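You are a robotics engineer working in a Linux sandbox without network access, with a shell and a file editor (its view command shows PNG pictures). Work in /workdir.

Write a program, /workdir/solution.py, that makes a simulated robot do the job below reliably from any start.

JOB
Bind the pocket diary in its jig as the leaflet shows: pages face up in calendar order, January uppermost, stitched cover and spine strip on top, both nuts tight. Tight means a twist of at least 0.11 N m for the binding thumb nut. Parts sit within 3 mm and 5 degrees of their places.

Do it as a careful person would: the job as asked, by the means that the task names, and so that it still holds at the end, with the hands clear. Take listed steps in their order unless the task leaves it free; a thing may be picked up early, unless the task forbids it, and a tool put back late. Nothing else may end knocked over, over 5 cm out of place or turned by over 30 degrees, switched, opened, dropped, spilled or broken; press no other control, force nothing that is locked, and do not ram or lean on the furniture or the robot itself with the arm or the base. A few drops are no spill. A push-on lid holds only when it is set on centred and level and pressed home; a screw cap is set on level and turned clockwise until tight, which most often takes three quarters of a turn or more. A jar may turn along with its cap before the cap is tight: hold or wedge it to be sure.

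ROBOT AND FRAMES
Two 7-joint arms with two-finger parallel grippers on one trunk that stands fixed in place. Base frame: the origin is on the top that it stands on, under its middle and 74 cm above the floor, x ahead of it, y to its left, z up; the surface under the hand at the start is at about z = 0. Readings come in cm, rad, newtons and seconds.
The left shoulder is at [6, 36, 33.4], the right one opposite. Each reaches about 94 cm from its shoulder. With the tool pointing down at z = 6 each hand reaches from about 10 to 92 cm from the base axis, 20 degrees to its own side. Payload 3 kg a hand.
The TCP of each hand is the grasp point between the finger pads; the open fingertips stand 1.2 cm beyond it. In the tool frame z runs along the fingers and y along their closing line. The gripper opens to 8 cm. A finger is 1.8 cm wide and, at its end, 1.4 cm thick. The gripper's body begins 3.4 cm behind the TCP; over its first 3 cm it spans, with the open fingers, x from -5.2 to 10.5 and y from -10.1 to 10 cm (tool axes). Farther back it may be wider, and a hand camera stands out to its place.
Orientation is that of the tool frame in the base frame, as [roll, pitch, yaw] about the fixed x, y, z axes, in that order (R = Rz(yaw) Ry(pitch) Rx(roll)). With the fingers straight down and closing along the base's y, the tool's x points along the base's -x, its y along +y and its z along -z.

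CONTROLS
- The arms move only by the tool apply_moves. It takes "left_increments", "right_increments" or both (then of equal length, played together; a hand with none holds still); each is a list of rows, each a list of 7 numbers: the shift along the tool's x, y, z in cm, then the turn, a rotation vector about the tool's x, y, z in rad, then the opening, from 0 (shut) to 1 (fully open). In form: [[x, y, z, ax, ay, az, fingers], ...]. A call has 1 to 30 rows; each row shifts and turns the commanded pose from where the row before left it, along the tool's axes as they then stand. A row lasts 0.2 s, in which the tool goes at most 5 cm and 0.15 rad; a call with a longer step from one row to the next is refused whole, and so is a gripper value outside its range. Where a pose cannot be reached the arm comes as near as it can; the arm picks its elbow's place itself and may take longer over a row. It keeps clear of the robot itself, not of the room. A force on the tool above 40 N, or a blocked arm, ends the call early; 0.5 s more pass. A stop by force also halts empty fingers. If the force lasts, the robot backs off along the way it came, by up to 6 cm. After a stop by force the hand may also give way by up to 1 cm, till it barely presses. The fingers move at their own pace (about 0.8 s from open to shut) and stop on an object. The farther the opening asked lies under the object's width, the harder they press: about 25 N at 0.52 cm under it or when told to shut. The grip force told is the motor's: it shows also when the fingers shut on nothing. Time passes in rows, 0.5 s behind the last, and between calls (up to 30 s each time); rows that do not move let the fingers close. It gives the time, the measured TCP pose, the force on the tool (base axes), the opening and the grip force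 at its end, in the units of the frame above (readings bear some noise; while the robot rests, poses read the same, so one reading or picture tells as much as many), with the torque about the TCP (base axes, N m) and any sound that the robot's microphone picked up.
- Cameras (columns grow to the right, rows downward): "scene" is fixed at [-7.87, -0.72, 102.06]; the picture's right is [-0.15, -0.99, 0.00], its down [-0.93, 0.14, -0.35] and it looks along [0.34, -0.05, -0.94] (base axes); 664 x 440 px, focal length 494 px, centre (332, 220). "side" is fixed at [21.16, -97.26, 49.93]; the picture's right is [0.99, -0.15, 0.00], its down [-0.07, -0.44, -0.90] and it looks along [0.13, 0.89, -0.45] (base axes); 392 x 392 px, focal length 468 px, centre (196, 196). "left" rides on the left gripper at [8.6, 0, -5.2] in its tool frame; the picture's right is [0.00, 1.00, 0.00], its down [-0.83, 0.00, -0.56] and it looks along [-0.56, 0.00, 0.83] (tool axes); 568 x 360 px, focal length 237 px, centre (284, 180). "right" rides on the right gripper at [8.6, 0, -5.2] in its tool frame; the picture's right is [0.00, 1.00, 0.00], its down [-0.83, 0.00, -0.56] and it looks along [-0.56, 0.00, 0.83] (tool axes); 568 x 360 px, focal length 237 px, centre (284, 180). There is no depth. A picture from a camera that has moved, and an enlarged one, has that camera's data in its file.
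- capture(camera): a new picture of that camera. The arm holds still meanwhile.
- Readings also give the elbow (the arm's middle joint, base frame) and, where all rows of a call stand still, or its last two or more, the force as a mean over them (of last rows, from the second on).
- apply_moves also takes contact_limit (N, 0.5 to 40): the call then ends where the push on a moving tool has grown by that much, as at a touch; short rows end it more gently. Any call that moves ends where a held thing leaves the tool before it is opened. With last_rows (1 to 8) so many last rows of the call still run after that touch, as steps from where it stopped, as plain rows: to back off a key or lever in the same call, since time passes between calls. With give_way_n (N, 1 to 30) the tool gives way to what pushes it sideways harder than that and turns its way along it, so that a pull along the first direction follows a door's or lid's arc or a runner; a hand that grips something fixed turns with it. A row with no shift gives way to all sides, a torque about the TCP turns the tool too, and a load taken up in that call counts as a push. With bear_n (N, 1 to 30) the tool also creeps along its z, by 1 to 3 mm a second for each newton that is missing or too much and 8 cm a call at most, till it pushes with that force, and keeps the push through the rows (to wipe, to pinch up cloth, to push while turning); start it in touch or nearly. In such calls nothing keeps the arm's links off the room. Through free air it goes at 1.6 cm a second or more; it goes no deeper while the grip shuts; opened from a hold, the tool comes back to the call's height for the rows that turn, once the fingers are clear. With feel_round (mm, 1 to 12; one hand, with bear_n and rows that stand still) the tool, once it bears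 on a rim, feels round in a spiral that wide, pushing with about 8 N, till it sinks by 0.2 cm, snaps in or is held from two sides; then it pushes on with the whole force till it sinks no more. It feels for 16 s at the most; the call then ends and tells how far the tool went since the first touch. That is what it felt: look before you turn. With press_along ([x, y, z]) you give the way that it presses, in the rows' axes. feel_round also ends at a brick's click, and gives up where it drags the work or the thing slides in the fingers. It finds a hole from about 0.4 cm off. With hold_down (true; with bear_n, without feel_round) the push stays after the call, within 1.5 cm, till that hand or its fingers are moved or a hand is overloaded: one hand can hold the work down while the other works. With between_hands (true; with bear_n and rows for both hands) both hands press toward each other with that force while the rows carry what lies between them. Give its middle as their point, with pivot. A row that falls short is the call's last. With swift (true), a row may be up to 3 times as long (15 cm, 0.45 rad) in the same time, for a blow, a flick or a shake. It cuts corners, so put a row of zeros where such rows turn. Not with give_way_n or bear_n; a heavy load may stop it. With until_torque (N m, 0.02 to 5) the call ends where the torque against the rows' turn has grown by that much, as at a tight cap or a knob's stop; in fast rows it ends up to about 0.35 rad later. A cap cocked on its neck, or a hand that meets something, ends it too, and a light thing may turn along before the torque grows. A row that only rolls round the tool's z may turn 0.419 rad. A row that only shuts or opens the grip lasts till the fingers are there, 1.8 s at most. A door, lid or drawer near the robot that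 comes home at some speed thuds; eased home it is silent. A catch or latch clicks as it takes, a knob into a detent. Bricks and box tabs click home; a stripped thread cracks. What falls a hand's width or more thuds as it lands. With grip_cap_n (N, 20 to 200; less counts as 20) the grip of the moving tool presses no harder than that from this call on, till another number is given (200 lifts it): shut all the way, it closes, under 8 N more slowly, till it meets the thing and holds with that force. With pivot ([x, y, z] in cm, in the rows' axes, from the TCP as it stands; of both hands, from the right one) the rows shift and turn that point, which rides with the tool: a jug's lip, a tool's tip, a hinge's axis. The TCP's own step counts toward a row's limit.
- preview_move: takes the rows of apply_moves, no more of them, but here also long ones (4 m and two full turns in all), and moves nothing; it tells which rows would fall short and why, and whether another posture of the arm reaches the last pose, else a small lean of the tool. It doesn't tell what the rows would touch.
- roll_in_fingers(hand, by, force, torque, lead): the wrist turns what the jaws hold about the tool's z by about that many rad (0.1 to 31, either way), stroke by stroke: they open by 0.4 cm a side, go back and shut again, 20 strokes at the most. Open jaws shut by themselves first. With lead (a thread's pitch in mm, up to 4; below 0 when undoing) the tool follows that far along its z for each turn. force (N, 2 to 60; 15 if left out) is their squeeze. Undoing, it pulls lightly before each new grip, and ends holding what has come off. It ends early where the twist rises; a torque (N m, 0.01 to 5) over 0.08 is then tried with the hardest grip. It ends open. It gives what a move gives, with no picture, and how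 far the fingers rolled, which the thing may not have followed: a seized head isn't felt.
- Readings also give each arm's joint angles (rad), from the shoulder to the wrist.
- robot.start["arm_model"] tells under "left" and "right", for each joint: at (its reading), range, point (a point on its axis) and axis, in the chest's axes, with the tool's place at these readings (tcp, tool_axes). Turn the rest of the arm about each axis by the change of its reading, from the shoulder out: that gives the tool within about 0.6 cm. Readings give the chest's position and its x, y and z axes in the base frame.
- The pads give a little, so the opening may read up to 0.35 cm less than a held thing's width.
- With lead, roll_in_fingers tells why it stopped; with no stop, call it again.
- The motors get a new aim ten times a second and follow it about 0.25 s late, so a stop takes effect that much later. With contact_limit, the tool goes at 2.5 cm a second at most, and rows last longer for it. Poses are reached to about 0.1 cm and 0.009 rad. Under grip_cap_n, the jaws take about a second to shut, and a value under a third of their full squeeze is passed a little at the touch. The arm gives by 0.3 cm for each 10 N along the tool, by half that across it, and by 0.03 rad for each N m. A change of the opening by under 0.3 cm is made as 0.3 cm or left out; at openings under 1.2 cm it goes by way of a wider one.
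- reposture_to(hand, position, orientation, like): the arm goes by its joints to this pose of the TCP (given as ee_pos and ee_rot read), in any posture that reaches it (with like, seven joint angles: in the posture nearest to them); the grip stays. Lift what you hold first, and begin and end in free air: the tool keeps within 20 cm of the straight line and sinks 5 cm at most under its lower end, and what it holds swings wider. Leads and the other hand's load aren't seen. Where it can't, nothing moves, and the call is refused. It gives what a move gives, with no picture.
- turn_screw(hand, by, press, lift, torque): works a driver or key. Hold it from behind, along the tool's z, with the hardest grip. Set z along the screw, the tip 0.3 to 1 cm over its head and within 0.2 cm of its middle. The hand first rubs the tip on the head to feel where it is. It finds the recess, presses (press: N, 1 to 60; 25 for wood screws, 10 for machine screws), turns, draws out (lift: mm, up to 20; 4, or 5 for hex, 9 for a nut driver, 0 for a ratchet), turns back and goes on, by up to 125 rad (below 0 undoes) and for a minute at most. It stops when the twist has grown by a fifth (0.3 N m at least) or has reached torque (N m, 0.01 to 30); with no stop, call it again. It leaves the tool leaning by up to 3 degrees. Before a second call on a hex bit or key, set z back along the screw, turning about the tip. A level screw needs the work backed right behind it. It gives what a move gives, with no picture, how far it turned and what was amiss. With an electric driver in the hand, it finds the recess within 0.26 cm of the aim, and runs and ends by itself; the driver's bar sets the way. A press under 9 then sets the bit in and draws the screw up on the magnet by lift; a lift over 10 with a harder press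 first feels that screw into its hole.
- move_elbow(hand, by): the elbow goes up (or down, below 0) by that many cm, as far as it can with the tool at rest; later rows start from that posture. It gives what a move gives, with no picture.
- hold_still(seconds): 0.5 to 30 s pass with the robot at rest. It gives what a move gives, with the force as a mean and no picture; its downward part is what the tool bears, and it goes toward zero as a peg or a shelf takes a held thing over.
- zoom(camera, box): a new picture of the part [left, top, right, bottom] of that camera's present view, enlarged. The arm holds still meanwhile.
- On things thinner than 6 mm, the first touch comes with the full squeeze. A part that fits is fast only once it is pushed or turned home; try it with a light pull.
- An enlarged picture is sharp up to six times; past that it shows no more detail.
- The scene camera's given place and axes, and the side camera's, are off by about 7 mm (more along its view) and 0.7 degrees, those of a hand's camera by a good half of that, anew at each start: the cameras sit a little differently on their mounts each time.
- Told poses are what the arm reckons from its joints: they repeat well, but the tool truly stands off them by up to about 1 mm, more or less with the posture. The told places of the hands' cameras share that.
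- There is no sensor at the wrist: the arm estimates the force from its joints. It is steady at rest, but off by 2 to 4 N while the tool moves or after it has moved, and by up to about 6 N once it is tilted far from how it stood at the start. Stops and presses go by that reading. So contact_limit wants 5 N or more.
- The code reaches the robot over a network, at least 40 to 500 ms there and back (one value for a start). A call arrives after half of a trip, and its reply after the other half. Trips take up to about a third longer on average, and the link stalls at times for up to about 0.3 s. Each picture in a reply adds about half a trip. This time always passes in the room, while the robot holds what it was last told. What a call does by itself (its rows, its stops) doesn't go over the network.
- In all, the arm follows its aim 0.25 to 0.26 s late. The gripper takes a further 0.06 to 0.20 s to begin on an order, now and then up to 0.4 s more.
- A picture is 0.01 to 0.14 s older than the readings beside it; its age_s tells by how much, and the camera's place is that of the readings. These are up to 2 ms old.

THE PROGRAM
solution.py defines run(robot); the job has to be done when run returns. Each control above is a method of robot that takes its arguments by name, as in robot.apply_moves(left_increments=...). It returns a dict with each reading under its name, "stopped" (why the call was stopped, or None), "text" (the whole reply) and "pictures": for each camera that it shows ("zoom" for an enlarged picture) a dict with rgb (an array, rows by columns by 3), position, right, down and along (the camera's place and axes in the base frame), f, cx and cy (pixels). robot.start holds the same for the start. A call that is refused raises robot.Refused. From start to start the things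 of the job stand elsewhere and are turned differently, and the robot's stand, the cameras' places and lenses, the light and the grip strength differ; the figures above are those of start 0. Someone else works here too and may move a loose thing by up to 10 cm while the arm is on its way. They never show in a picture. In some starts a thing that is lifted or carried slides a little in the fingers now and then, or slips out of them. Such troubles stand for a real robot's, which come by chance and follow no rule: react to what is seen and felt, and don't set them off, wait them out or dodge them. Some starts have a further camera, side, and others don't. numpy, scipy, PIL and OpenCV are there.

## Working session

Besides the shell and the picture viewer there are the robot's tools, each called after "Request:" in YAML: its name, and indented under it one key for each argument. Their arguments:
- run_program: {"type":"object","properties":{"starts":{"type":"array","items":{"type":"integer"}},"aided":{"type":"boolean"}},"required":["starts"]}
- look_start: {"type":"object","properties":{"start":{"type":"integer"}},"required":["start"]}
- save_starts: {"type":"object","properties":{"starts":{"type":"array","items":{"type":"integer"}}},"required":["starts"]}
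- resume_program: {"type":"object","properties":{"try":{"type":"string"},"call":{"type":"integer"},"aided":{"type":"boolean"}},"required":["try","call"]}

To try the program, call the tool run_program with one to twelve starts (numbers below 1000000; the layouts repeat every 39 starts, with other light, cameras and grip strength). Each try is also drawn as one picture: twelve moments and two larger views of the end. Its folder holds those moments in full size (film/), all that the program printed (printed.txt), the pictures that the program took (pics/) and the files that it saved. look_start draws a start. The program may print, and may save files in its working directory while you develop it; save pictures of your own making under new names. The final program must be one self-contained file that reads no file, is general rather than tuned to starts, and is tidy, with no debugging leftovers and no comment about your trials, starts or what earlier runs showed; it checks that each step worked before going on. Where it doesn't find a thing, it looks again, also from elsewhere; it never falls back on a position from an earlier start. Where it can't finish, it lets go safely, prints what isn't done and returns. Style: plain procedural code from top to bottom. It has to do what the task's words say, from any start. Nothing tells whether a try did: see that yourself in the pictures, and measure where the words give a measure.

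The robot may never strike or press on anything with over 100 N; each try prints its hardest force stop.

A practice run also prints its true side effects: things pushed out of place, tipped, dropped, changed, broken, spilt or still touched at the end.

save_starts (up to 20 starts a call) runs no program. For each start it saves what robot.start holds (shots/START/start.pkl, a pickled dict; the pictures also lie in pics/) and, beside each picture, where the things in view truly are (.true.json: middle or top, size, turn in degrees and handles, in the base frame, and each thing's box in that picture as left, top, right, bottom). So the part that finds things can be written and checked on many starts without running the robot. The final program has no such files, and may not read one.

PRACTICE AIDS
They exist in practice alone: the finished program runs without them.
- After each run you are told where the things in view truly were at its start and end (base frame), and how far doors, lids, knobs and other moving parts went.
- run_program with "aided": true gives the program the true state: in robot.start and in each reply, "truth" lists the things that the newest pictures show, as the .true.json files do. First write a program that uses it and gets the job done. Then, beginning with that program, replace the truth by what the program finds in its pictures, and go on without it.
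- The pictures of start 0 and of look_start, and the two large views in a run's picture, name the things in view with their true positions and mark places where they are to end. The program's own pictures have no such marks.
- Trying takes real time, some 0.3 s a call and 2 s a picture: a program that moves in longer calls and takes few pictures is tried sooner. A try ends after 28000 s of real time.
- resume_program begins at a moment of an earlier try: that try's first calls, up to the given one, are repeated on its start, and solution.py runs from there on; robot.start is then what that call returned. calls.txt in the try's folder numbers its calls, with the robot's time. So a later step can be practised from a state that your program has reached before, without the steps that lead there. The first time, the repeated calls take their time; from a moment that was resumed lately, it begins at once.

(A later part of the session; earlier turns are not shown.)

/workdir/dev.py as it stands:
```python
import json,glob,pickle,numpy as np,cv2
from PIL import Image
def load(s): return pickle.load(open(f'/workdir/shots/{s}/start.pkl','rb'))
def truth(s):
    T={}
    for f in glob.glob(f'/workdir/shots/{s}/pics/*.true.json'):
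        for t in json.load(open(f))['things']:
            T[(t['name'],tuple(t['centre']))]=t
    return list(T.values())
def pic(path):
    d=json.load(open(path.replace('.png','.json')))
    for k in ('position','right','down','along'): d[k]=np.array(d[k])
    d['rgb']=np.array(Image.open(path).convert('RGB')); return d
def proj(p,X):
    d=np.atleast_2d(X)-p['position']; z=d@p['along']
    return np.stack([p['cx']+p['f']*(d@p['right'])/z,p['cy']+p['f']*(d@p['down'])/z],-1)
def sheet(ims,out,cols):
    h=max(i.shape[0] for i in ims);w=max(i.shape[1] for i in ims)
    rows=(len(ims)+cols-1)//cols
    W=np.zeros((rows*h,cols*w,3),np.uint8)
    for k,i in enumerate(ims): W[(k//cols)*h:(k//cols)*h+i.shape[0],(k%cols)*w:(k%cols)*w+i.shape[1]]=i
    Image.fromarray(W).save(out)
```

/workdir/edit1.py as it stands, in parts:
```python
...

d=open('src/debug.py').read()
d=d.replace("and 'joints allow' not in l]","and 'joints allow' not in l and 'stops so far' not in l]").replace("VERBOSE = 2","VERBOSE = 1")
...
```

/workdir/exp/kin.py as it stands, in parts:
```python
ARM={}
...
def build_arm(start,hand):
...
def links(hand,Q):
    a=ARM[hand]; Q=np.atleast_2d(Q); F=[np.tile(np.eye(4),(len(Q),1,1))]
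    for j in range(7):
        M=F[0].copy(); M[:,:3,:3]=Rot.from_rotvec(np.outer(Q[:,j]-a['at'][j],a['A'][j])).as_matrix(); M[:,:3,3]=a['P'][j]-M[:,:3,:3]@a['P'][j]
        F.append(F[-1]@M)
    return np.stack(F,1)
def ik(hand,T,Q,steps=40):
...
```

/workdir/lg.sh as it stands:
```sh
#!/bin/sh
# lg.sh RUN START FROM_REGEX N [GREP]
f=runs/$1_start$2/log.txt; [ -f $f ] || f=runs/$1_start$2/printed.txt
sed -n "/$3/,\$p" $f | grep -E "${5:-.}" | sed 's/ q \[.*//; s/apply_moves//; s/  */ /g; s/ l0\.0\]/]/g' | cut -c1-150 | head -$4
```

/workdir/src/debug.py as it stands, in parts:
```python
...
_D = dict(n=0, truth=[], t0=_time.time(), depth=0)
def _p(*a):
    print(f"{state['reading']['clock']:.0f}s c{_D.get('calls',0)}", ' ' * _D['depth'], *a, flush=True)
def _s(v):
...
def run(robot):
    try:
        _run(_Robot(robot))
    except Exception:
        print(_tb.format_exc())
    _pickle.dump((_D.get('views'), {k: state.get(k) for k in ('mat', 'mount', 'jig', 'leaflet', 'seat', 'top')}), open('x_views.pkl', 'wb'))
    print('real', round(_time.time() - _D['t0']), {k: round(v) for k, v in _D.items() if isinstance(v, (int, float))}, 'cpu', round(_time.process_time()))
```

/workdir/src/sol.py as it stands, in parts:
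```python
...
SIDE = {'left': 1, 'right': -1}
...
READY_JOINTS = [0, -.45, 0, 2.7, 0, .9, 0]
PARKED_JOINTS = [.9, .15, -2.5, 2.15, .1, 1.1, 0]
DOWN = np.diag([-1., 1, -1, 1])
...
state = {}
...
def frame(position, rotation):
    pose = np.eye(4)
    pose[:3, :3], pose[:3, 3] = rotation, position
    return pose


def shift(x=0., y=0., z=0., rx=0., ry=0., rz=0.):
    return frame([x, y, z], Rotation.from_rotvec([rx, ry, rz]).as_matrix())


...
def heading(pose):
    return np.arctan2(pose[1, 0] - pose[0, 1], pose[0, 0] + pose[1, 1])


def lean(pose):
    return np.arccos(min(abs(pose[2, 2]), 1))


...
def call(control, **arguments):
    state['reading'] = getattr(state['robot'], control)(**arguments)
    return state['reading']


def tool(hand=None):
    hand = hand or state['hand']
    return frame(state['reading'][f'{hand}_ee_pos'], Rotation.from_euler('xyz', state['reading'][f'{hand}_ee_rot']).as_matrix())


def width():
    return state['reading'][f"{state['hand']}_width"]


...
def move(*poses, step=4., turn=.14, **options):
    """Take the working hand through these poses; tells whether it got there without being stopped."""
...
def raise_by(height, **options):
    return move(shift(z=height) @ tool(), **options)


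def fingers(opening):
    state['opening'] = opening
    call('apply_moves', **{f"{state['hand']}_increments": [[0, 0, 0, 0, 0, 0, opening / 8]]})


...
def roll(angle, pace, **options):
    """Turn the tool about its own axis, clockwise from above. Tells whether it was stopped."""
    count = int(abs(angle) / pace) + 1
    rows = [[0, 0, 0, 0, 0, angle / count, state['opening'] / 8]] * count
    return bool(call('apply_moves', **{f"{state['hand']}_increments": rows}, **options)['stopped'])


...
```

View /workdir/view/a.png

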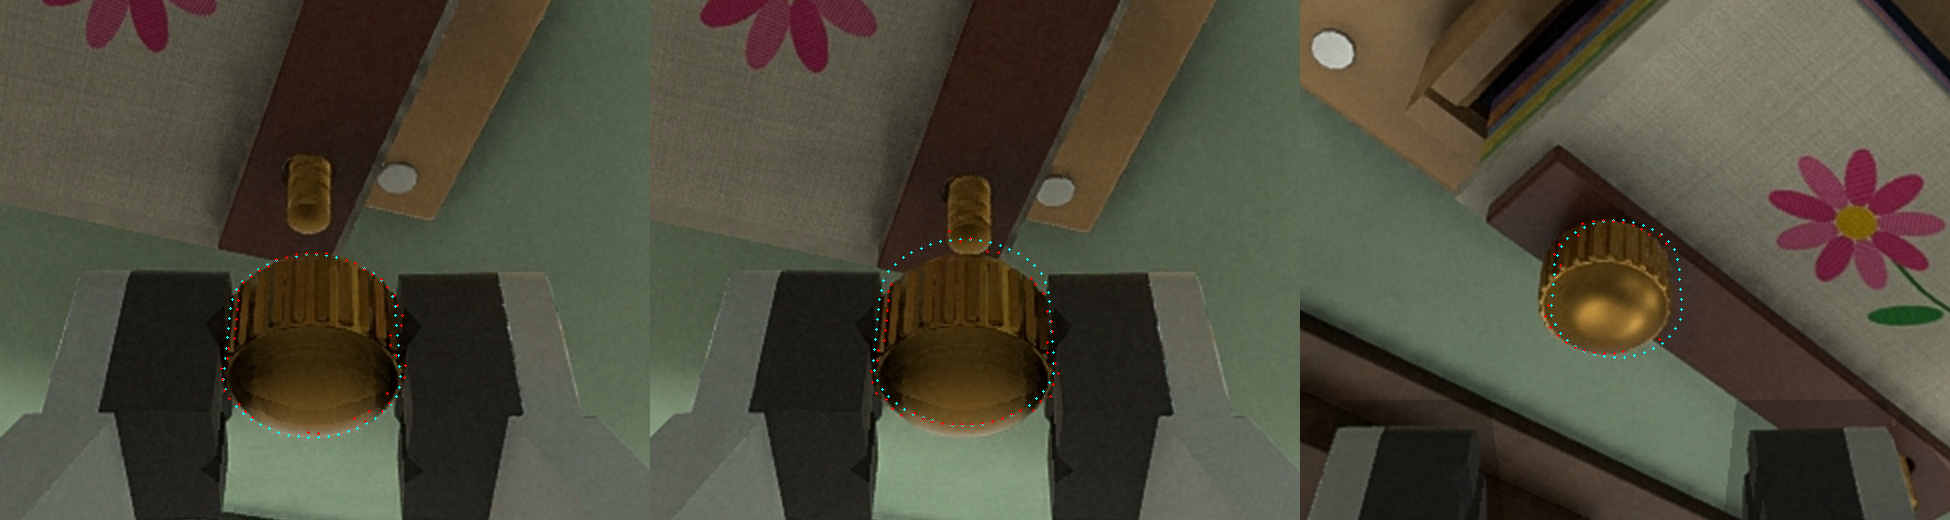

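```bash
cd /workdir && for s in 7 19 38 37 29; do echo == $s; ./lg.sh 028 $s "fasten 0" 400 "start_nut|!.*(touch|left the|force)|= screw|= pick|set_down|spot|grip|fingers 0 -> 0" | awk '/fingers 0 -> 0/{c++; if(c>1)next} !/fingers 0/{c=0} {print}' | grep -v "^[0-9]*s c[0-9]* start_nut\|^[0-9]*s c[0-9]* set_down" | cut -c1-110 | sed 's/stopped in row//; s/; the commanded\?//; s/previews.*//' | head -$([ $s = 7 -o $s = 19 ] && echo 34 || echo 0); done; for s in 38 37 29 28 14; do ./lg.sh 028 $s "fasten 0" 400 "start_nut|touch" | grep -B1 "= start_nut" | grep touch| cut -c1-110; done
```

```text
== 7
440s c261 spot v96 nut [17.50 -9.00 0.00 y0.0] T[17.7, -8.9] z0.0 y234 l0
448s c263 grip left [0. 0.] (0, True) 
453s c265 spot v97 nut [17.75 -9.00 0.00 y0.0] T[17.7, -8.9] z0.0 y234 l0
464s c272 = pick [17.77 -8.72 -0.00 y-0.3]
477s c286 !  8 (left hand): touch [34.84, 6.72, 8.28] F [-0.7, -0.2, 3.5] w 1.7 q
480s c286 = start_nut [34.69 6.81 -0.00 y-0.0]
491s c291 fingers 0 -> 0.3 [34.71 6.77 7.39 y35.0 l0.1]
636s c359 = screw_down False
653s c363 spot v107 nut [38.00 18.00 0.00 y0.0] T[37.9, 18.1] z-0.2 y6 l90
663s c365 grip left [285. 0.] (0, True) 
667s c367 spot v108 nut [38.00 18.00 0.00 y0.0] T[37.9, 18.1] z-0.2 y6 l90
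678s c374 grip left [105. 0.] (0, True) 
691s c376 spot v110 nut [38.25 18.50 0.00 y0.0] T[38.2, 18.1] z-0.2 y16 l90
695s c379 !  11 (left hand): touch [38.11, 18.38, 1.83] F [0.0, -1.1, 0.8] w 3.4 q
722s c387 grip left [300. 0.] (0, True) 
725s c389 spot v112 nut [38.25 17.75 0.00 y0.0] T[38.1, 18.1] z-0.2 y16 l90
728s c392 !  11 (left hand): touch [38.55, 18.02, 1.8] F [1.2, 0.0, 1.4] w 3.48 q 
737s c397 grip left [270. 0.] (0, True) 
744s c399 spot v114 nut [38.50 18.00 0.00 y0.0] T[38.4, 18.2] z-0.2 y31 l90
747s c402 !  11 (left hand): touch [38.46, 17.89, 1.79] F [-0.2, -0.3, -0.4] w 3.4
774s c410 grip right [285. 0.] (0, True) 
780s c412 spot v116 nut [38.50 17.75 0.00 y0.0] T[38.5, 18.2] z-0.2 y1 l90
783s c415 !  14 (right hand): touch; the command [38.8, 17.13, 1.23] F [0.7, 2.0, 1.7] w 3.4 q 
793s c419 = pick None
801s c422 spot v118 nut [27.75 -36.50 0.00 y0.0] T[27.6, -36.2] z0.6 y139 l0
810s c424 grip left [30. 0.] (0, True) 
816s c426 spot v119 nut [28.25 -36.00 0.00 y0.0] T[27.6, -36.2] z0.6 y139 l0
828s c433 = pick [27.77 -36.13 0.49 y-0.3]
836s c437 !  9 (left hand): touch [18.06, -2.08, 1.37] F [1.4, -1.6, 0.6] w 1.68 
842s c440 = set_down [18.00 -2.00 0.00 y-0.3]
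842s c441 grip left [30. 0.] (0, True) 
851s c443 spot v122 nut [18.00 -2.00 0.00 y0.0] T[17.9, -2.2] z0.0 y138 l0
862s c450 = pick [17.95 -2.10 -0.00 y0.1]
875s c464 !  7 (left hand): touch [34.67, 6.71, 8.21] F [-1.3, 0.3, -0.2] w 1.68 
== 19
463s c266 spot v100 nut [47.75 -24.25 0.00 y0.0] T[47.8, -24.1] z0.0 y-10 l0
471s c268 grip right [0. 0.] (0, True) 
474s c270 spot v101 nut [48.00 -24.00 0.00 y0.0] T[47.8, -24.1] z0.0 y-10 l0
486s c277 = pick [47.69 -23.94 -0.00 y0.1]
499s c285 !  9 (right hand): touch [35.13, 7.18, 8.23] F [-0.2, -0.3, 0.9] w 1.67 
503s c285 = start_nut [34.96 7.07 -0.00 y0.1]
513s c290 fingers 0 -> 0.34 [34.99 7.01 7.44 y-133.3 l0.4]
659s c358 = screw_down False
667s c362 spot v108 nut [26.75 -25.25 0.00 y0.0] T[26.6, -24.9] z-0.3 y259 l33
676s c364 grip left [270. 0.] (0, True) 
683s c366 spot v109 nut [26.75 -25.00 0.00 y0.0] T[26.6, -24.9] z-0.3 y259 l33
686s c369 !  11 (left hand): touch [26.72, -25.34, 1.85] F [-0.4, -0.1, 0.7] w 3.4
696s c374 = pick [26.59 -25.25 0.00 y-0.0]
701s c378 !  10 (left hand): touch [46.06, -25.95, 1.88] F [-1.1, 0.6, 1.1] w 1.67
708s c381 = set_down [46.00 -26.00 0.00 y0.4]
708s c382 grip left [0. 0.] (0, True) 
716s c384 spot v112 nut [46.00 -26.00 0.00 y0.0] T[45.9, -26.0] z0.0 y255 l0
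728s c391 = pick [45.98 -25.90 -0.00 y-0.5]
743s c405 !  8 (left hand): touch [35.0, 6.89, 8.13] F [-0.7, 0.3, 1.3] w 1.67 q 
746s c405 = start_nut [34.88 6.91 0.00 y0.1]
865s c463 = screw_down True
865s c464 spot v108 nut [36.25 -2.25 0.00 y0.0] T[36.4, -2.2] z0.0 y27 l180
865s c465 grip left [ 75. -12.] (0, False) 
882s c468 spot v122 nut [36.50 -2.00 0.00 y0.0] T[36.4, -2.2] z0.0 y27 l180
885s c471 !  10 (left hand): touch [36.47, -2.26, 2.2] F [0.2, -1.4, 0.8] w 3.47 q
895s c476 = pick [36.59 -1.90 0.00 y-0.0]
899s c480 !  10 (left hand): touch [45.85, 9.52, 2.23] F [-0.5, 0.3, 0.2] w 1.64 q
906s c483 = set_down [46.00 10.00 0.00 y-0.1]
924s c487 grip left [345. 0.] (0, True) 
927s c489 spot v125 nut [46.00 9.50 0.00 y0.0] T[45.9, 9.6] z0.0 y30 l180
939s c496 = pick [46.17 9.47 -0.00 y0.1]
952s c509 !  7 (left hand): touch [28.08, 6.8, 8.15] F [0.7, -0.5, 0.1] w 1.67 q 
955s c509 = start_nut [28.24 6.83 0.00 y0.1]
966s c514 fingers 0 -> 0.31 [28.21 6.82 7.42 y27.9 l0.1]
== 38
== 37
== 29
557s c374 ! stopped in row 7 (left hand): touch; the commanded [29.84, 1.84, 8.19] F [0.7, -0.5, 1.2] w 1.69 q
765s c476 ! stopped in row 9 (left hand): touch; the commanded [29.91, 1.97, 7.88] F [4.0, 0.0, 1.5] w 1.7 q 
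966s c583 ! stopped in row 8 (left hand): touch; the commanded [23.24, 1.71, 8.21] F [-1.7, 0.6, 0.1] w 1.69 q
484s c314 ! stopped in row 8 (right hand): touch; the commande [34.92, 7.05, 8.2] F [-1.1, -1.0, 0.8] w 1.69 q
638s c399 ! stopped in row 9 (right hand): touch; the commande [28.24, 6.96, 7.99] F [-1.6, -1.3, 1.3] w 1.71 
607s c445 ! stopped in row 11 (left hand): touch; the commande [34.94, -23.07, 7.85] F [0.9, -0.6, 2.0] w 1.73
787s c539 ! stopped in row 9 (left hand): touch; the commanded [28.43, -23.23, 8.21] F [0.5, 0.0, 0.4] w 1.69 
593s c384 ! stopped in row 10 (left hand): touch; the commande [34.93, -23.06, 7.77] F [1.7, 1.5, 0.7] w 1.7 q
871s c525 ! stopped in row 5 (left hand): touch; the commanded [35.38, -22.88, 8.57] F [1.6, 1.6, 0.3] w 1.68 
569s c329 ! stopped in row 8 (left hand): touch; the commanded [29.78, 2.07, 8.22] F [1.2, -0.4, -0.6] w 1.66 
796s c440 ! stopped in row 5 (left hand): touch; the commanded [30.01, 1.88, 8.64] F [-0.4, -0.3, 1.1] w 1.66 
```

```bash
cd /workdir && python3 - <<'E'
s=open('src/debug.py').read()
s=s.replace("*a, flush=True)","*a, flush=True, file=_LOG)").replace("def _p(*a):","_LOG = open('log.txt', 'w')\ndef _p(*a):")
s=s.replace("""    print('real', round(_time.time() - _D['t0']), {k: round(v) for k, v in _D.items() if isinstance(v, (int, float))}, 'cpu', round(_time.process_time()))""","""    _p('real', round(_time.time() - _D['t0']), {k: round(v) for k, v in _D.items() if isinstance(v, (int, float))}, 'cpu', round(_time.process_time()))""")
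open('src/debug.py','w').write(s)
E
sed -n '272,288p' runs/028_start7/calls.txt | cut -c1-100; ./lg.sh 028 7 "464s.*start_nut" 14 "refine" | cut -c1-120
cat > exp/t4.py <<'E'

def run(robot):
    state.update(robot=robot, reading=robot.start, hand='left', opening=0, mat={}, seat=np.eye(4), top=6, mount=dict.fromkeys(['scene', *SIDE], np.eye(4)))
    def txt(): return [l[:230] for l in state['reading']['text'].split('\n') if l and not l.startswith(('left_', 'right_', 'chest', 'clock', 'stops'))]
    def nut():
        r = robot.capture(camera='left')
        return [(t['centre'], t['tilt']) for t in r['truth'] if 'nut' in t['name'] and t['centre'][2] > 5]
    R = tool()[:3, :3]
    print(tool()[:3, 3], nut())
    c = np.array([34.8, 6.9])
    for d in [(0, 0), (.25, 0), (0, -.3), (-.3, .2)]:
        move(frame([*(c + d), 8.9], R), step=.5); move(frame([*(c + d), 8.7], R), step=.5)
        t0 = state['reading']['clock']
        move(frame([*(c + d), 7.5], R), step=.15, contact_limit=5)
        print(d, 'touch', tool()[:3, 3], nut())
        r = call('apply_moves', left_increments=[[0] * 7] * 3, bear_n=5, feel_round=4)
        print('   feel', tool()[:3, 3], r['left_force'], round(r['clock'] - t0), txt(), nut())
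        raise_by(1.2, step=.3, contact_limit=8)
        print('   up', tool()[:3, 3], width(), nut())
E
cat src/sol.py exp/t4.py > solution.py
```

```text
272 464.5 s apply_moves
273 467.4 s apply_moves
274 467.8 s zoom
275 469.0 s apply_moves
276 469.4 s zoom
277 470.7 s apply_moves
278 471.1 s zoom
279 472.4 s apply_moves
280 472.7 s zoom
281 474.0 s apply_moves
282 474.4 s zoom
283 475.7 s apply_moves
284 476.0 s zoom
285 477.3 s apply_moves
286 479.8 s apply_moves
287 483.3 s apply_moves
288 484.7 s apply_moves
467s c274 refine (v100) nut ([34.92 6.90 8.18 y36.0 l0.7],0.51) d [ 0.01 -0.1 -0. ] T[34.9, 6.7] z8.2 y270 l1
467s c274 refine (v100) post ([34.87 6.94 0.00 y-0.0],0.71) d [-0.02 0. 0. ] 
469s c276 refine (v101) nut ([34.70 7.02 7.97 y35.8 l0.8],0.48) d [-0.01 -0.02 -0. ] T[34.8, 6.8] z8.0 y270 l1
469s c276 refine (v101) post ([34.88 6.95 0.00 y-0.0],0.65) d [0.01 0.01 0. ] 
471s c278 refine (v102) nut ([35.05 6.90 7.81 y35.8 l0.7],0.44) d [ 0.06 -0.05 -0. ] T[35.0, 6.7] z7.8 y270 l1
471s c278 refine (v102) post ([34.89 6.95 0.00 y-0.0],0.61) d [0.01 0. 0. ] 
472s c280 refine (v103) nut ([34.71 6.84 7.60 y35.8 l0.7],0.39) d [-0.09 -0.05 -0. ] T[34.8, 6.7] z7.6 y270 l1
472s c280 refine (v103) post ([34.80 6.86 -0.00 y-0.0],0.68) d [-0.09 -0.09 -0. ] 
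474s c282 refine (v104) nut ([34.95 6.99 7.60 y35.8 l0.7],0.49) d [ 0.03 -0.08 -0. ] T[34.9, 6.8] z7.6 y270 l1
474s c282 refine (v104) post ([34.76 6.83 -0.00 y-0.0],0.93) d [-0.04 -0.03 -0. ] 
476s c284 refine (v105) nut ([34.63 6.77 7.59 y35.8 l0.7],0.53) d [-0.05 0. -0. ] T[34.7, 6.6] z7.6 y270 l1
476s c284 refine (v105) post ([34.69 6.81 -0.00 y-0.0],0.92) d [-0.07 -0.02 -0. ] 
636s c360 refine (v106) nut ([34.69 6.81 6.47 y-0.0],0.09) d [-0. 0. 0.47] T[37.9, 18.1] z-0.2 y6 l90
667s c367 refine (v108) nut ([37.86 17.97 -0.00 y0.0],0.41) d [-0.14 -0.03 -0. ] T[37.9, 18.1] z-0.2 y6 l90
```

Request:
resume_program:
  try: "028_start7"
  call: 284
  aided: true

```text
start 7: the program ran to its end; ended at 557 s after 33 calls; force stops 0; side effects: hw nut1 is still touched; picture: runs/029_start7/film.png
truly, at the start (base frame, cm): back cover middle [41.9, 24.4, 4.1], turned -74.0 degrees; purple page block middle [26.5, -16.5, 2.2], turned -94.0 degrees; orange page block middle [26.1, 29.3, 2.2], turned -74.0 degrees; blue page block middle [40.9, -8.4, 2.2], turned -94.0 degrees; yellow page block middle [28.6, 20.7, 2.2], turned -74.0 degrees; green page block middle [40.3, -17.4, 2.2], turned -94.0 degrees; pink page block middle [39.4, 33.1, 2.2], turned -74.0 degrees; stitched front cover middle [27.2, -7.5, 2.2], turned -94.0 degrees; spine strip middle [37.9, -29.7, 1.8], turned -55.0 degrees; binding thumb nut middle [27.6, -36.2, 1.2], turned 49.0 degrees; binding thumb nut middle [17.7, -8.9, 0.6], turned 144.0 degrees; leaflet middle [62.3, -1.8, 13.3], turned -97.0 degrees; gathering board middle [33.7, -12.5, 1.0], turned -94.0 degrees; gathering board middle [34.0, 26.9, 1.0], turned -74.0 degrees; strip rest middle [33.8, -32.5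, 0.8], turned -55.0 degrees; cotton reel middle [67.6, -45.0, 2.8], turned -90.0 degrees
truly, at the end (base frame, cm): back cover middle [31.1, 6.0, 6.3], turned -101.0 degrees; purple page block middle [30.9, 6.0, 4.7], turned -101.0 degrees; orange page block middle [30.9, 6.0, 5.1], turned -101.0 degrees; blue page block middle [31.0, 6.0, 5.5], turned -101.0 degrees; yellow page block middle [31.0, 6.1, 5.9], turned -101.0 degrees; green page block middle [31.0, 6.1, 6.3], turned -101.0 degrees; pink page block middle [31.1, 6.1, 6.7], turned -101.0 degrees; stitched front cover middle [31.2, 6.1, 7.0], turned -101.0 degrees; spine strip middle [31.5, 8.0, 7.2], turned -101.0 degrees; binding thumb nut middle [27.6, -36.2, 1.2], turned 49.0 degrees; binding thumb nut middle [34.8, 7.4, 8.3], turned 170.0 degrees; gathering board middle [34.0, 26.9, 1.0], turned -74.0 degrees; gathering board middle [33.7, -12.5, 1.0], turned -94.0 degrees; leaflet middle [62.3, -1.8, 13.3], turned -97.0 degrees; strip rest middle [33.8, -32.5, 0.8], turned -55.0 degrees
[34.8   6.68  9.06] [([34.7, 6.6, 8.2], 1)]
(0, 0) touch [34.88  6.91  7.94] [([34.9, 6.8, 7.1], 0)]
   feel [34.93  7.21  7.95] [-2.0, -1.8, 0.4] 8 ["left joints allow a turn about the tool's z of: [5.934, -0.698]", 'the left tool went since the first touch: [0.06, 0.27, 0.01]', 'stopped in row 3 (left hand): it sank and bears again, or is held from two sides; the commanded pose is now the measured one'] [([34.9, 7.1, 7.1], 2)]
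   up [34.91  7.25  9.07] 1.68 [([34.9, 7.1, 8.2], 4)]
(0.25, 0) touch [35.11  6.88  8.43] [([35.1, 6.8, 7.6], 3)]
   feel [35.03  7.03  7.9 ] [-1.5, -2.2, 1.6] 12 ["left joints allow a turn about the tool's z of: [5.934, -0.698]", 'the left tool went since the first touch: [-0.07, 0.17, -0.48]', 'stopped in row 3 (left hand): it sank and bears again, or is held from two sides; the commanded pose is now the measured one'] [([35.0, 7.0, 7.1], 1)]
   up [35.07  7.03  9.15] 1.68 [([35.0, 7.0, 8.3], 1)]
(0, -0.3) touch [34.89  6.55  8.45] [([34.8, 6.5, 7.6], 0)]
   feel [34.9   6.99  8.02] [0.4, -1.0, 3.0] 20 ["left joints allow a turn about the tool's z of: [5.934, -0.698]", 'the left tool went since the first touch: [0.01, 0.44, -0.42]'] [([34.8, 6.9, 7.3], 7)]
   up [34.9   6.98  9.12] 1.68 [([34.9, 6.9, 8.4], 4)]
(-0.3, 0.2) touch [34.53  7.1   8.25] [([34.5, 7.0, 7.5], 4)]
   feel [34.88  7.5   7.91] [-1.5, -1.1, 1.7] 20 ["left joints allow a turn about the tool's z of: [5.76, -0.698]", 'the left tool went since the first touch: [0.3, 0.41, -0.26]'] [([34.8, 7.4, 7.3], 6)]
   up [34.92  7.51  9.  ] 1.68 [([34.8, 7.4, 8.4], 6)]
```

```bash
cd /workdir && cat > exp/t4.py <<'E'

def run(robot):
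    state.update(robot=robot, reading=robot.start, hand='left', opening=0, mat={}, seat=np.eye(4), top=6, mount=dict.fromkeys(['scene', *SIDE], np.eye(4)))
    def txt(): return [l[-90:] if 'went' in l else l[29:80] for l in state['reading']['text'].split('\n') if l and not l.startswith(('left_', 'right_', 'chest', 'clock', 'stops', 'left joints'))]
    def nut():
        r = robot.capture(camera='left')
        return [(t['centre'], t['tilt']) for t in r['truth'] if 'nut' in t['name'] and t['centre'][2] > 5], [t['centre'] for t in r['truth'] if 'spine' in t['name']]
    R = tool()[:3, :3]
    c = np.array([34.95, 6.97])
    for d in [(0.3, 0), (0, -.3), (-.3, .2), (.2, .35), (0, 0), (-.15, 0)]:
        move(frame([*(c + d), 8.9], R), step=.5); move(frame([*(c + d), 8.6], R), step=.5)
        t0 = state['reading']['clock']; print(d, tool()[:3, 3] - [*c, 0])
        r = call('apply_moves', left_increments=[[0] * 7] * 3, bear_n=5, feel_round=5)
        print('   feel', tool()[:3, 3], r['left_force'], round(r['clock'] - t0), txt(), nut())
        roll(-.6, .1)
        raise_by(.5, step=.1, contact_limit=8)
        n = nut(); print('   up', tool()[:3, 3], width(), n)
        if n[1] and n[1][0][2] > 5.95: break
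E
cat src/sol.py exp/t4.py > solution.py
```

```text
(no output)
```

Request:
resume_program:
  try: "028_start7"
  call: 284
  aided: true

```text
start 7: the program ran to its end; ended at 493 s after 7 calls; force stops 0; side effects: hw nut1 is still touched; picture: runs/030_start7/film.png
truly, at the start (base frame, cm): back cover middle [41.9, 24.4, 4.1], turned -74.0 degrees; purple page block middle [26.5, -16.5, 2.2], turned -94.0 degrees; orange page block middle [26.1, 29.3, 2.2], turned -74.0 degrees; blue page block middle [40.9, -8.4, 2.2], turned -94.0 degrees; yellow page block middle [28.6, 20.7, 2.2], turned -74.0 degrees; green page block middle [40.3, -17.4, 2.2], turned -94.0 degrees; pink page block middle [39.4, 33.1, 2.2], turned -74.0 degrees; stitched front cover middle [27.2, -7.5, 2.2], turned -94.0 degrees; spine strip middle [37.9, -29.7, 1.8], turned -55.0 degrees; binding thumb nut middle [27.6, -36.2, 1.2], turned 49.0 degrees; binding thumb nut middle [17.7, -8.9, 0.6], turned 144.0 degrees; leaflet middle [62.3, -1.8, 13.3], turned -97.0 degrees; gathering board middle [33.7, -12.5, 1.0], turned -94.0 degrees; gathering board middle [34.0, 26.9, 1.0], turned -74.0 degrees; strip rest middle [33.8, -32.5, 0.8], turned -55.0 degrees; cotton reel middle [67.6, -45.0, 2.8], turned -90.0 degrees
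truly, at the end (base frame, cm): back cover middle [31.6, 5.0, 5.1], turned -90.0 degrees; purple page block middle [31.6, 5.1, 3.5], turned -91.0 degrees; orange page block middle [31.6, 5.1, 3.8], turned -91.0 degrees; blue page block middle [31.6, 5.1, 4.2], turned -91.0 degrees; yellow page block middle [31.7, 5.1, 4.6], turned -90.0 degrees; green page block middle [31.6, 5.1, 5.0], turned -91.0 degrees; pink page block middle [31.7, 5.1, 5.4], turned -91.0 degrees; stitched front cover middle [31.7, 5.0, 5.8], turned -91.0 degrees; spine strip middle [31.6, 6.9, 6.2], turned -91.0 degrees; binding thumb nut middle [27.6, -36.2, 1.2], turned 49.0 degrees; binding thumb nut middle [35.0, 6.9, 7.5], turned -178.0 degrees; gathering board middle [33.7, -12.5, 1.0], turned -94.0 degrees; gathering board middle [34.0, 26.9, 1.0], turned -74.0 degrees; leaflet middle [62.3, -1.8, 13.3], turned -97.0 degrees; strip rest middle [33.8, -32.5, 0.8], turned -55.0 degrees
(0.3, 0) [ 0.26 -0.05  8.58]
   feel [35.03  7.03  7.92] [-1.6, -0.5, 0.0] 9 ['the left tool went since the first touch: [-0.23, 0.12, -0.33]', ' it sank and bears again, or is held from two sides'] ([([35.0, 6.9, 7.1], 0)], [[31.7, 6.9, 5.8]])
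   up [35.    7.03  8.3 ] 1.68 ([([35.0, 6.9, 7.5], 1)], [[31.6, 6.9, 6.2]])
```

```bash
cd /workdir && python3 - <<'E'
s=open('exp/t4.py').read()
s=s.replace("""        roll(-.6, .1)
""","""        r = call('roll_in_fingers', hand='left', by=-8, lead=-.8); print('   undo', txt(), tool()[:3, 3], width())
        fingers(0)
""").replace("[(0.3, 0), (0, -.3), (-.3, .2), (.2, .35), (0, 0), (-.15, 0)]","[(0, 0), (0, -.3), (-.3, .2), (.2, .35), (-.15, 0)]").replace("move(frame([*(c + d), 8.9], R), step=.5); move","raise_by(.4); move(frame([*(c + d), 8.9], R), step=.5); move")
open('exp/t4.py','w').write(s)
E
cat src/sol.py exp/t4.py > solution.py
```

```text
(no output)
```

Request:
resume_program:
  try: "028_start7"
  call: 284
  aided: true

```text
start 7: the program ran to its end; ended at 545 s after 9 calls; force stops 0; side effects: hw nut1 is still touched; picture: runs/031_start7/film.png
truly, at the start (base frame, cm): back cover middle [41.9, 24.4, 4.1], turned -74.0 degrees; purple page block middle [26.5, -16.5, 2.2], turned -94.0 degrees; orange page block middle [26.1, 29.3, 2.2], turned -74.0 degrees; blue page block middle [40.9, -8.4, 2.2], turned -94.0 degrees; yellow page block middle [28.6, 20.7, 2.2], turned -74.0 degrees; green page block middle [40.3, -17.4, 2.2], turned -94.0 degrees; pink page block middle [39.4, 33.1, 2.2], turned -74.0 degrees; stitched front cover middle [27.2, -7.5, 2.2], turned -94.0 degrees; spine strip middle [37.9, -29.7, 1.8], turned -55.0 degrees; binding thumb nut middle [27.6, -36.2, 1.2], turned 49.0 degrees; binding thumb nut middle [17.7, -8.9, 0.6], turned 144.0 degrees; leaflet middle [62.3, -1.8, 13.3], turned -97.0 degrees; gathering board middle [33.7, -12.5, 1.0], turned -94.0 degrees; gathering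 board middle [34.0, 26.9, 1.0], turned -74.0 degrees; strip rest middle [33.8, -32.5, 0.8], turned -55.0 degrees; cotton reel middle [67.6, -45.0, 2.8], turned -90.0 degrees
truly, at the end (base frame, cm): back cover middle [31.6, 5.1, 5.1], turned -90.0 degrees; purple page block middle [31.6, 5.1, 3.5], turned -90.0 degrees; orange page block middle [31.6, 5.1, 3.9], turned -90.0 degrees; blue page block middle [31.6, 5.1, 4.3], turned -90.0 degrees; yellow page block middle [31.6, 5.1, 4.7], turned -89.0 degrees; green page block middle [31.5, 5.1, 5.1], turned -90.0 degrees; pink page block middle [31.6, 5.1, 5.5], turned -90.0 degrees; stitched front cover middle [31.6, 5.1, 5.8], turned -90.0 degrees; spine strip middle [31.6, 7.0, 6.2], turned -90.0 degrees; binding thumb nut middle [27.6, -36.2, 1.2], turned 49.0 degrees; binding thumb nut middle [34.9, 7.0, 7.5], turned 180.0 degrees; gathering board middle [33.7, -12.5, 1.0], turned -94.0 degrees; gathering board middle [34.0, 26.9, 1.0], turned -74.0 degrees; leaflet middle [62.3, -1.8, 13.3], turned -97.0 degrees; strip rest middle [33.8, -32.5, 0.8], turned -55.0 degrees
(0, 0) [ 0.02 -0.03  8.59]
   feel [34.94  6.97  7.89] [-0.8, -1.1, -0.9] 7 ['the left tool went since the first touch: [-0.07, -0.05, -0.02]', ' it sank and bears again, or is held from two sides'] ([([34.9, 6.8, 7.1], 0)], [[31.6, 6.8, 5.8]])
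   undo ['', '', 'r the strokes slip, at about 0.27 N m'] [34.74  7.04  8.05] 2.77
   up [34.73  7.05  8.46] 1.68 ([([34.9, 7.0, 7.5], 1)], [[31.6, 7.0, 6.2]])
```

```bash
cd /workdir && python3 - <<'E'
from dev import *
import os
ims=[]
for s in range(40):
    f=f'shots/{s}/pics/000_side.png'
    if os.path.exists(f):
        p=pic(f); u=proj(p,[0,0,8])[0]
        if 40<u[0]<350 and len(ims)<3 and s%2==0:
            im=p['rgb']; x0,y0=int(u[0])-50,int(u[1])-70; k=5
            c=cv2.resize(im[max(y0,0):y0+120,max(x0,0):x0+120],None,fx=k,fy=k,interpolation=cv2.INTER_CUBIC)
            for X in [(x,0,z) for x in (-5,0,5,10) for z in (0,5,10,15)]:
                w=(proj(p,X)[0]-[max(x0,0),max(y0,0)])*k; cv2.circle(c,(int(w[0]),int(w[1])),2,(255,0,0),-1)
            ims.append(c); print(s,p['position'])
sheet(ims,'view/a.png',3)
E
```

```text
2 [64.3  69.98 49.07]
4 [ 52.39 -80.47  35.27]
8 [-61.57 190.21  78.23]
```

View /workdir/view/a.png

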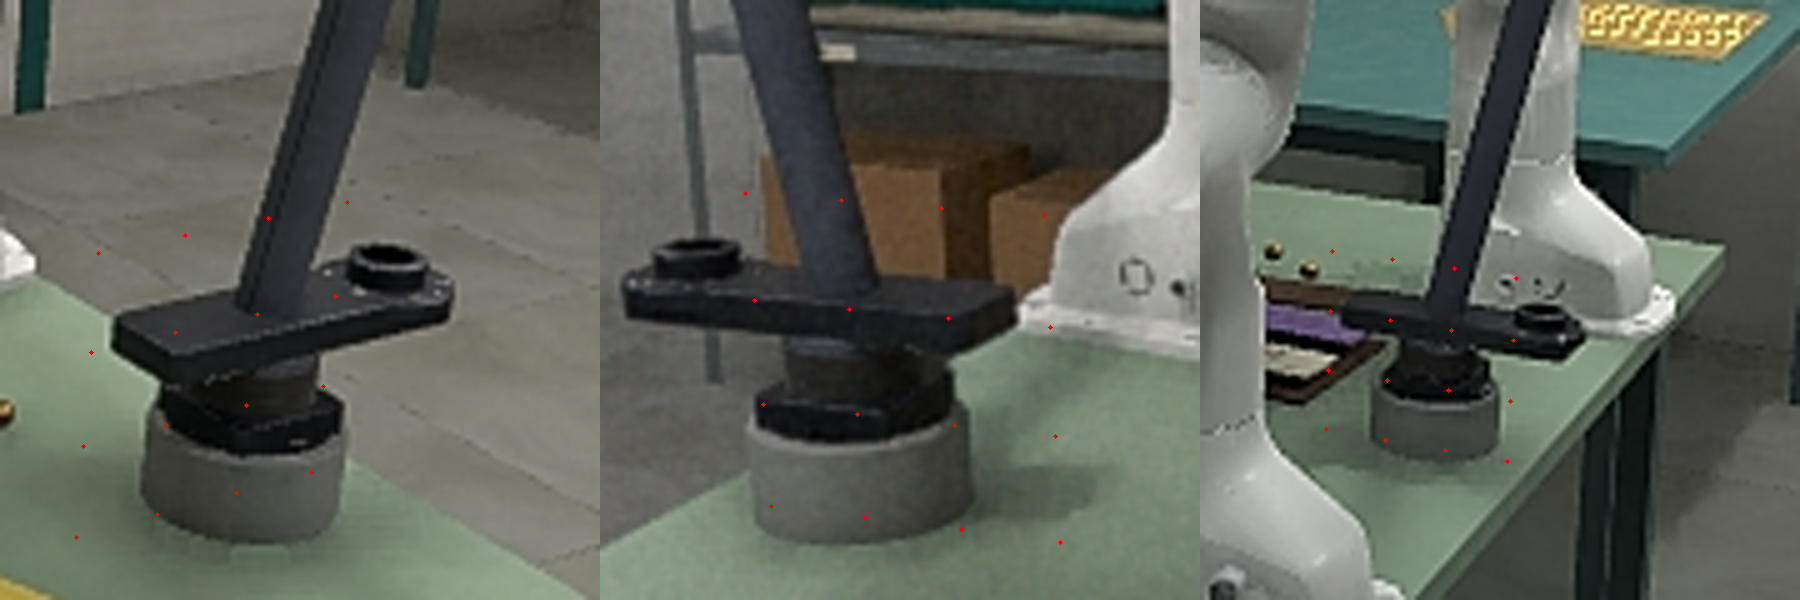

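```bash
cd /workdir && cat exp/kin.py | head -40; grep -h "reposture" runs/028_start37/printed.txt | head -4 | cut -c1-200; grep -c . runs/028_start1/calls.txt; cat runs/028_start1/calls.txt
```

```text
ARM={}
def frame(p,R=np.eye(3)):
    T=np.eye(4); T[:3,:3]=R; T[:3,3]=p; return T
def build_arm(start,hand):
    m=start['arm_model'][hand]
    P=np.array(m['point'])+start['chest position']; A=np.array(m['axis']); A/=np.linalg.norm(A,axis=1)[:,None]
    tool=frame(np.array(m['tcp'])+start['chest position'],Rot.from_matrix(np.array(m['tool_axes']).T).as_matrix())
    sh,el,wr=P[1],P[3],P[4]; up=(P[2]-sh)/np.linalg.norm(P[2]-sh); fore=A[4]*np.sign(A[4]@(wr-el)); foot=sh*[1,1,0]
    balls=[(0,foot+[0,0,4],7.5),(0,foot+[-7,0,4],9)]+[(0,foot+[0,0,z],6.2) for z in(13,20,27)]
    balls+=[(1,sh+k*A[1],6.3) for k in(-6.5,0,6.5)]+[(2,sh+k*up,6) for k in(10,17,24)]
    balls+=[(3,el+k*A[3],6) for k in(-5.5,0,5.5)]+[(4,wr-k*fore,6) for k in(33,26,19)]
    balls+=[(5,wr-11*fore+k*A[5],4.5) for k in(-4.5,4.5)]+[(5,wr+k*A[5],5.2) for k in(-5,5)]
    balls+=[(7,(tool@[x,y,z,1])[:3],r) for x,y,z,r in[(0,0,-26,4.6),(0,0,-20,4.8),(0,0,-14,4.6),(0,-7,-6.5,3.6),(0,0,-6.5,3.6),(0,7,-6.5,3.6),(8.3,0,-5.8,2.5),(0,0,-1,2)]]
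    ARM[hand]=dict(at=np.array(m['at']),lim=np.array(m['range']).T,P=P,A=A,tool=tool,link=np.array([b[0] for b in balls]),C=np.array([b[1] for b in balls]),r=np.array([b[2] for b in balls]))
def links(hand,Q):
    a=ARM[hand]; Q=np.atleast_2d(Q); F=[np.tile(np.eye(4),(len(Q),1,1))]
    for j in range(7):
        M=F[0].copy(); M[:,:3,:3]=Rot.from_rotvec(np.outer(Q[:,j]-a['at'][j],a['A'][j])).as_matrix(); M[:,:3,3]=a['P'][j]-M[:,:3,:3]@a['P'][j]
        F.append(F[-1]@M)
    return np.stack(F,1)
def ik(hand,T,Q,steps=40):
    a=ARM[hand]; Q=np.array(Q,float); lo,hi=a['lim']
    for _ in range(steps):
        F=links(hand,Q); tool=F[:,7]@a['tool']
        e=np.c_[T[...,:3,3]-tool[:,:3,3],12.5*np.cross(tool[:,:3,:3],T[...,:3,:3],axis=-2).sum(-1)]
        ax=np.einsum('njab,jb->nja',F[:,:7,:3,:3],a['A']); pt=np.einsum('njab,jb->nja',F[:,:7,:3,:3],a['P'])+F[:,:7,:3,3]
        J=np.concatenate([np.cross(ax,tool[:,None,:3,3]-pt),25*ax],2)
        for _ in range(2):
            dq=(J@np.linalg.solve(J.transpose(0,2,1)@J+2*np.eye(6),e[...,None]))[...,0]
            J=J*~(((Q<=lo+.021)&(dq<0))|((Q>=hi-.021)&(dq>0)))[...,None]
        Q=np.clip(Q+dq/np.maximum(1,np.abs(dq).max(1,keepdims=True)/.5),lo+.02,hi-.02)
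    return Q,(np.linalg.norm(e,axis=1)<.1)&(np.abs(tool-T).max((1,2))<.2)
def balls(hand,Q):
    a=ARM[hand]; F=links(hand,Q)[:,a['link']]
    return np.einsum('nkab,kb->nka',F[...,:3,:3],a['C'])+F[...,:3,3]
MAST=np.array([[0,0,3,5],[0,0,8,4]]+[[x,0,12,3] for x in(4.5,0,-5,-10)]+[[-.18*(z-12),0,z,2.5] for z in range(16,100,5)])
def clearance(hand,Q,other_q):
    a=ARM[hand]; C=balls(hand,Q); oh='left' if hand=='right' else 'right'
    def gap(X,r,Y,s): return (np.linalg.norm(X[:,:,None]-Y[...,None,:,:],axis=-1)-r[:,None]-s).min((1,2))
    far=a['link']>=5; near=a['link']<=2; mv=a['link']>=2
real 1562 {'n': 122, 't0': 1798132450, 'depth': 0, 'calls': 486, 'apply_moves': 327, 't_apply_moves': 1205, 'reposture_to': 14, 't_reposture_to': 73, 'capture': 111, 't_capture': 167, 'preview_move': 
7
1 4.1 s apply_moves
2 8.3 s reposture_to
3 10.1 s apply_moves
4 14.8 s reposture_to
5 15.0 s capture
6 22.0 s apply_moves
7 25.3 s reposture_to
```

```bash
cd /workdir && cat > t13.py <<'E'
from rv import *
from dev import load
Rot=Rotation; fr=frame
exec(open('exp/kin.py').read().split('def balls')[0])
st=load(1)
for hand in ('left','right'):
    build_arm(st,hand); sd=SIDE[hand]
    def sol(T,q): return ik(hand,T,[q])[0][0]
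    def dev(a,b):
        Q=np.linspace(a,b,30); p=(links(hand,Q)[:,7]@ARM[hand]['tool'])[:,:3,3]; d=p[-1]-p[0]; t=((p-p[0])@d/(d@d)).clip(0,1)
        return norm(p-p[0]-t[:,None]*d,axis=1).max().round(1), p[:,2].min().round(1), p[15].round(1)
    qr=sol(shift(40,36*sd,24)@DOWN,READY_JOINTS); qp=sol(shift(5,86*sd,35,rz=1.55*sd)@DOWN,PARKED_JOINTS); qo=sol(shift(19,84*sd,36,rz=1.3*sd)@DOWN,[.7,0,-2,2.1,0,1.1,0])
    print(hand,qr,qp,qo); print(dev(qr,qp),dev(qr,qo),dev(qo,qp))
    for w in (.5,):
        qm=qr*(1-w)+qp*w; T=(links(hand,qm)[:,7]@ARM[hand]['tool'])[0]; print(qm,T[:3,3],np.degrees(heading(T@DOWN)),np.degrees(lean(T)))
    for m in ((36,66,30,.8),(34,62,28,.7)):
        qm2=sol(shift(m[0],m[1]*sd,m[2],rz=m[3]*sd)@DOWN,qm); print(m,qm2,dev(qr,qm2),dev(qm2,qp))
E
python3 t13.py
```

```text
left [-0.    -0.517 -0.     2.841  0.     0.818 -0.   ] [ 0.905  0.191 -2.526  2.198  0.123  1.103 -0.136] [ 0.642  0.396 -2.059  2.176  0.377  1.185 -0.298]
(np.float64(16.0), np.float64(18.3), array([34.9, 63.6, 18.3])) (np.float64(13.9), np.float64(17.9), array([37.3, 60. , 17.9])) (np.float64(1.3), np.float64(35.0), array([11.8, 85.4, 36.8]))
[ 0.452 -0.163 -1.263  2.519  0.062  0.96  -0.068] [35.605 62.456 18.409] 43.48998023733048 20.217386737634637
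(36, 66, 30, 0.8) [ 0.115 -0.509 -0.854  2.496 -0.44   1.042  0.362] (np.float64(4.2), np.float64(24.0), array([41.7, 50.1, 28.9])) (np.float64(11.7), np.float64(20.7), array([21.9, 77.3, 20.8]))
(34, 62, 28, 0.7) [ 0.056 -0.616 -0.789  2.642 -0.501  1.022  0.347] (np.float64(3.3), np.float64(24.0), array([39.8, 49. , 27.8])) (np.float64(12.8), np.float64(18.3), array([21.6, 74.2, 18.4]))
right [-0.    -0.517  0.     2.841 -0.     0.818 -0.   ] [ 0.905  0.191 -2.526  2.198  0.123  1.103 -0.136] [ 0.642  0.396 -2.059  2.176  0.377  1.185 -0.298]
(np.float64(16.0), np.float64(18.3), array([ 34.9, -63.6,  18.3])) (np.float64(13.9), np.float64(17.9), array([ 37.3, -60. ,  17.9])) (np.float64(1.3), np.float64(35.0), array([ 11.8, -85.4,  36.8]))
[ 0.452 -0.163 -1.263  2.519  0.062  0.96  -0.068] [ 35.603 -62.461  18.414] -43.49124186356261 20.20465776007989
(36, 66, 30, 0.8) [ 0.116 -0.509 -0.855  2.496 -0.44   1.042  0.362] (np.float64(4.2), np.float64(24.0), array([ 41.7, -50.1,  28.9])) (np.float64(11.7), np.float64(20.7), array([ 21.9, -77.3,  20.8]))
(34, 62, 28, 0.7) [ 0.057 -0.616 -0.789  2.642 -0.501  1.022  0.347] (np.float64(3.3), np.float64(24.0), array([ 39.8, -49. ,  27.8])) (np.float64(12.8), np.float64(18.3), array([ 21.6, -74.2,  18.4]))
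```

```bash
cd /workdir && cat >> t13.py <<'E'
print()
for rz_,rx_ in ((24,40),(20,40),(20,44),(22,46)):
  for pz in (35,42,48):
    qr=sol(shift(rx_,36*sd,rz_)@DOWN,READY_JOINTS); qp=sol(shift(5,86*sd,pz,rz=1.55*sd)@DOWN,PARKED_JOINTS); d=dev(qr,qp)
    print(rz_,rx_,pz,d[0],round(rz_-d[1],1),qr.round(2),qp.round(2))
E
python3 t13.py | tail -12
```

```text
24 40 35 16.0 5.7 [-0.   -0.52  0.    2.84 -0.    0.82 -0.  ] [ 0.9   0.19 -2.53  2.2   0.12  1.1  -0.14]
24 40 42 17.6 3.8 [-0.   -0.52  0.    2.84 -0.    0.82 -0.  ] [ 0.9   0.24 -2.55  2.06  0.14  1.28 -0.15]
24 40 48 18.8 1.5 [-0.   -0.52  0.    2.84 -0.    0.82 -0.  ] [ 0.88  0.24 -2.55  1.9   0.13  1.44 -0.15]
20 40 35 15.3 2.9 [-0.   -0.41  0.    2.88 -0.    0.67 -0.  ] [ 0.9   0.19 -2.53  2.2   0.12  1.1  -0.14]
20 40 42 17.0 1.4 [-0.   -0.41  0.    2.88 -0.    0.67 -0.  ] [ 0.9   0.24 -2.55  2.06  0.14  1.28 -0.15]
20 40 48 18.5 0.0 [-0.   -0.41  0.    2.88 -0.    0.67 -0.  ] [ 0.88  0.24 -2.55  1.9   0.13  1.44 -0.15]
20 44 35 15.2 2.0 [-0.   -0.28  0.    2.76 -0.    0.66 -0.  ] [ 0.9   0.19 -2.53  2.2   0.12  1.1  -0.14]
20 44 42 16.9 0.9 [-0.   -0.28  0.    2.76 -0.    0.66 -0.  ] [ 0.9   0.24 -2.55  2.06  0.14  1.28 -0.15]
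20 44 48 18.4 0.0 [-0.   -0.28  0.    2.76 -0.    0.66 -0.  ] [ 0.88  0.24 -2.55  1.9   0.13  1.44 -0.15]
22 46 35 15.4 2.8 [-0.   -0.27 -0.    2.69 -0.    0.72 -0.  ] [ 0.9   0.19 -2.53  2.2   0.12  1.1  -0.14]
22 46 42 17.0 1.5 [-0.   -0.27 -0.    2.69 -0.    0.72 -0.  ] [ 0.9   0.24 -2.55  2.06  0.14  1.28 -0.15]
22 46 48 18.4 0.0 [-0.   -0.27 -0.    2.69 -0.    0.72 -0.  ] [ 0.88  0.24 -2.55  1.9   0.13  1.44 -0.15]
```

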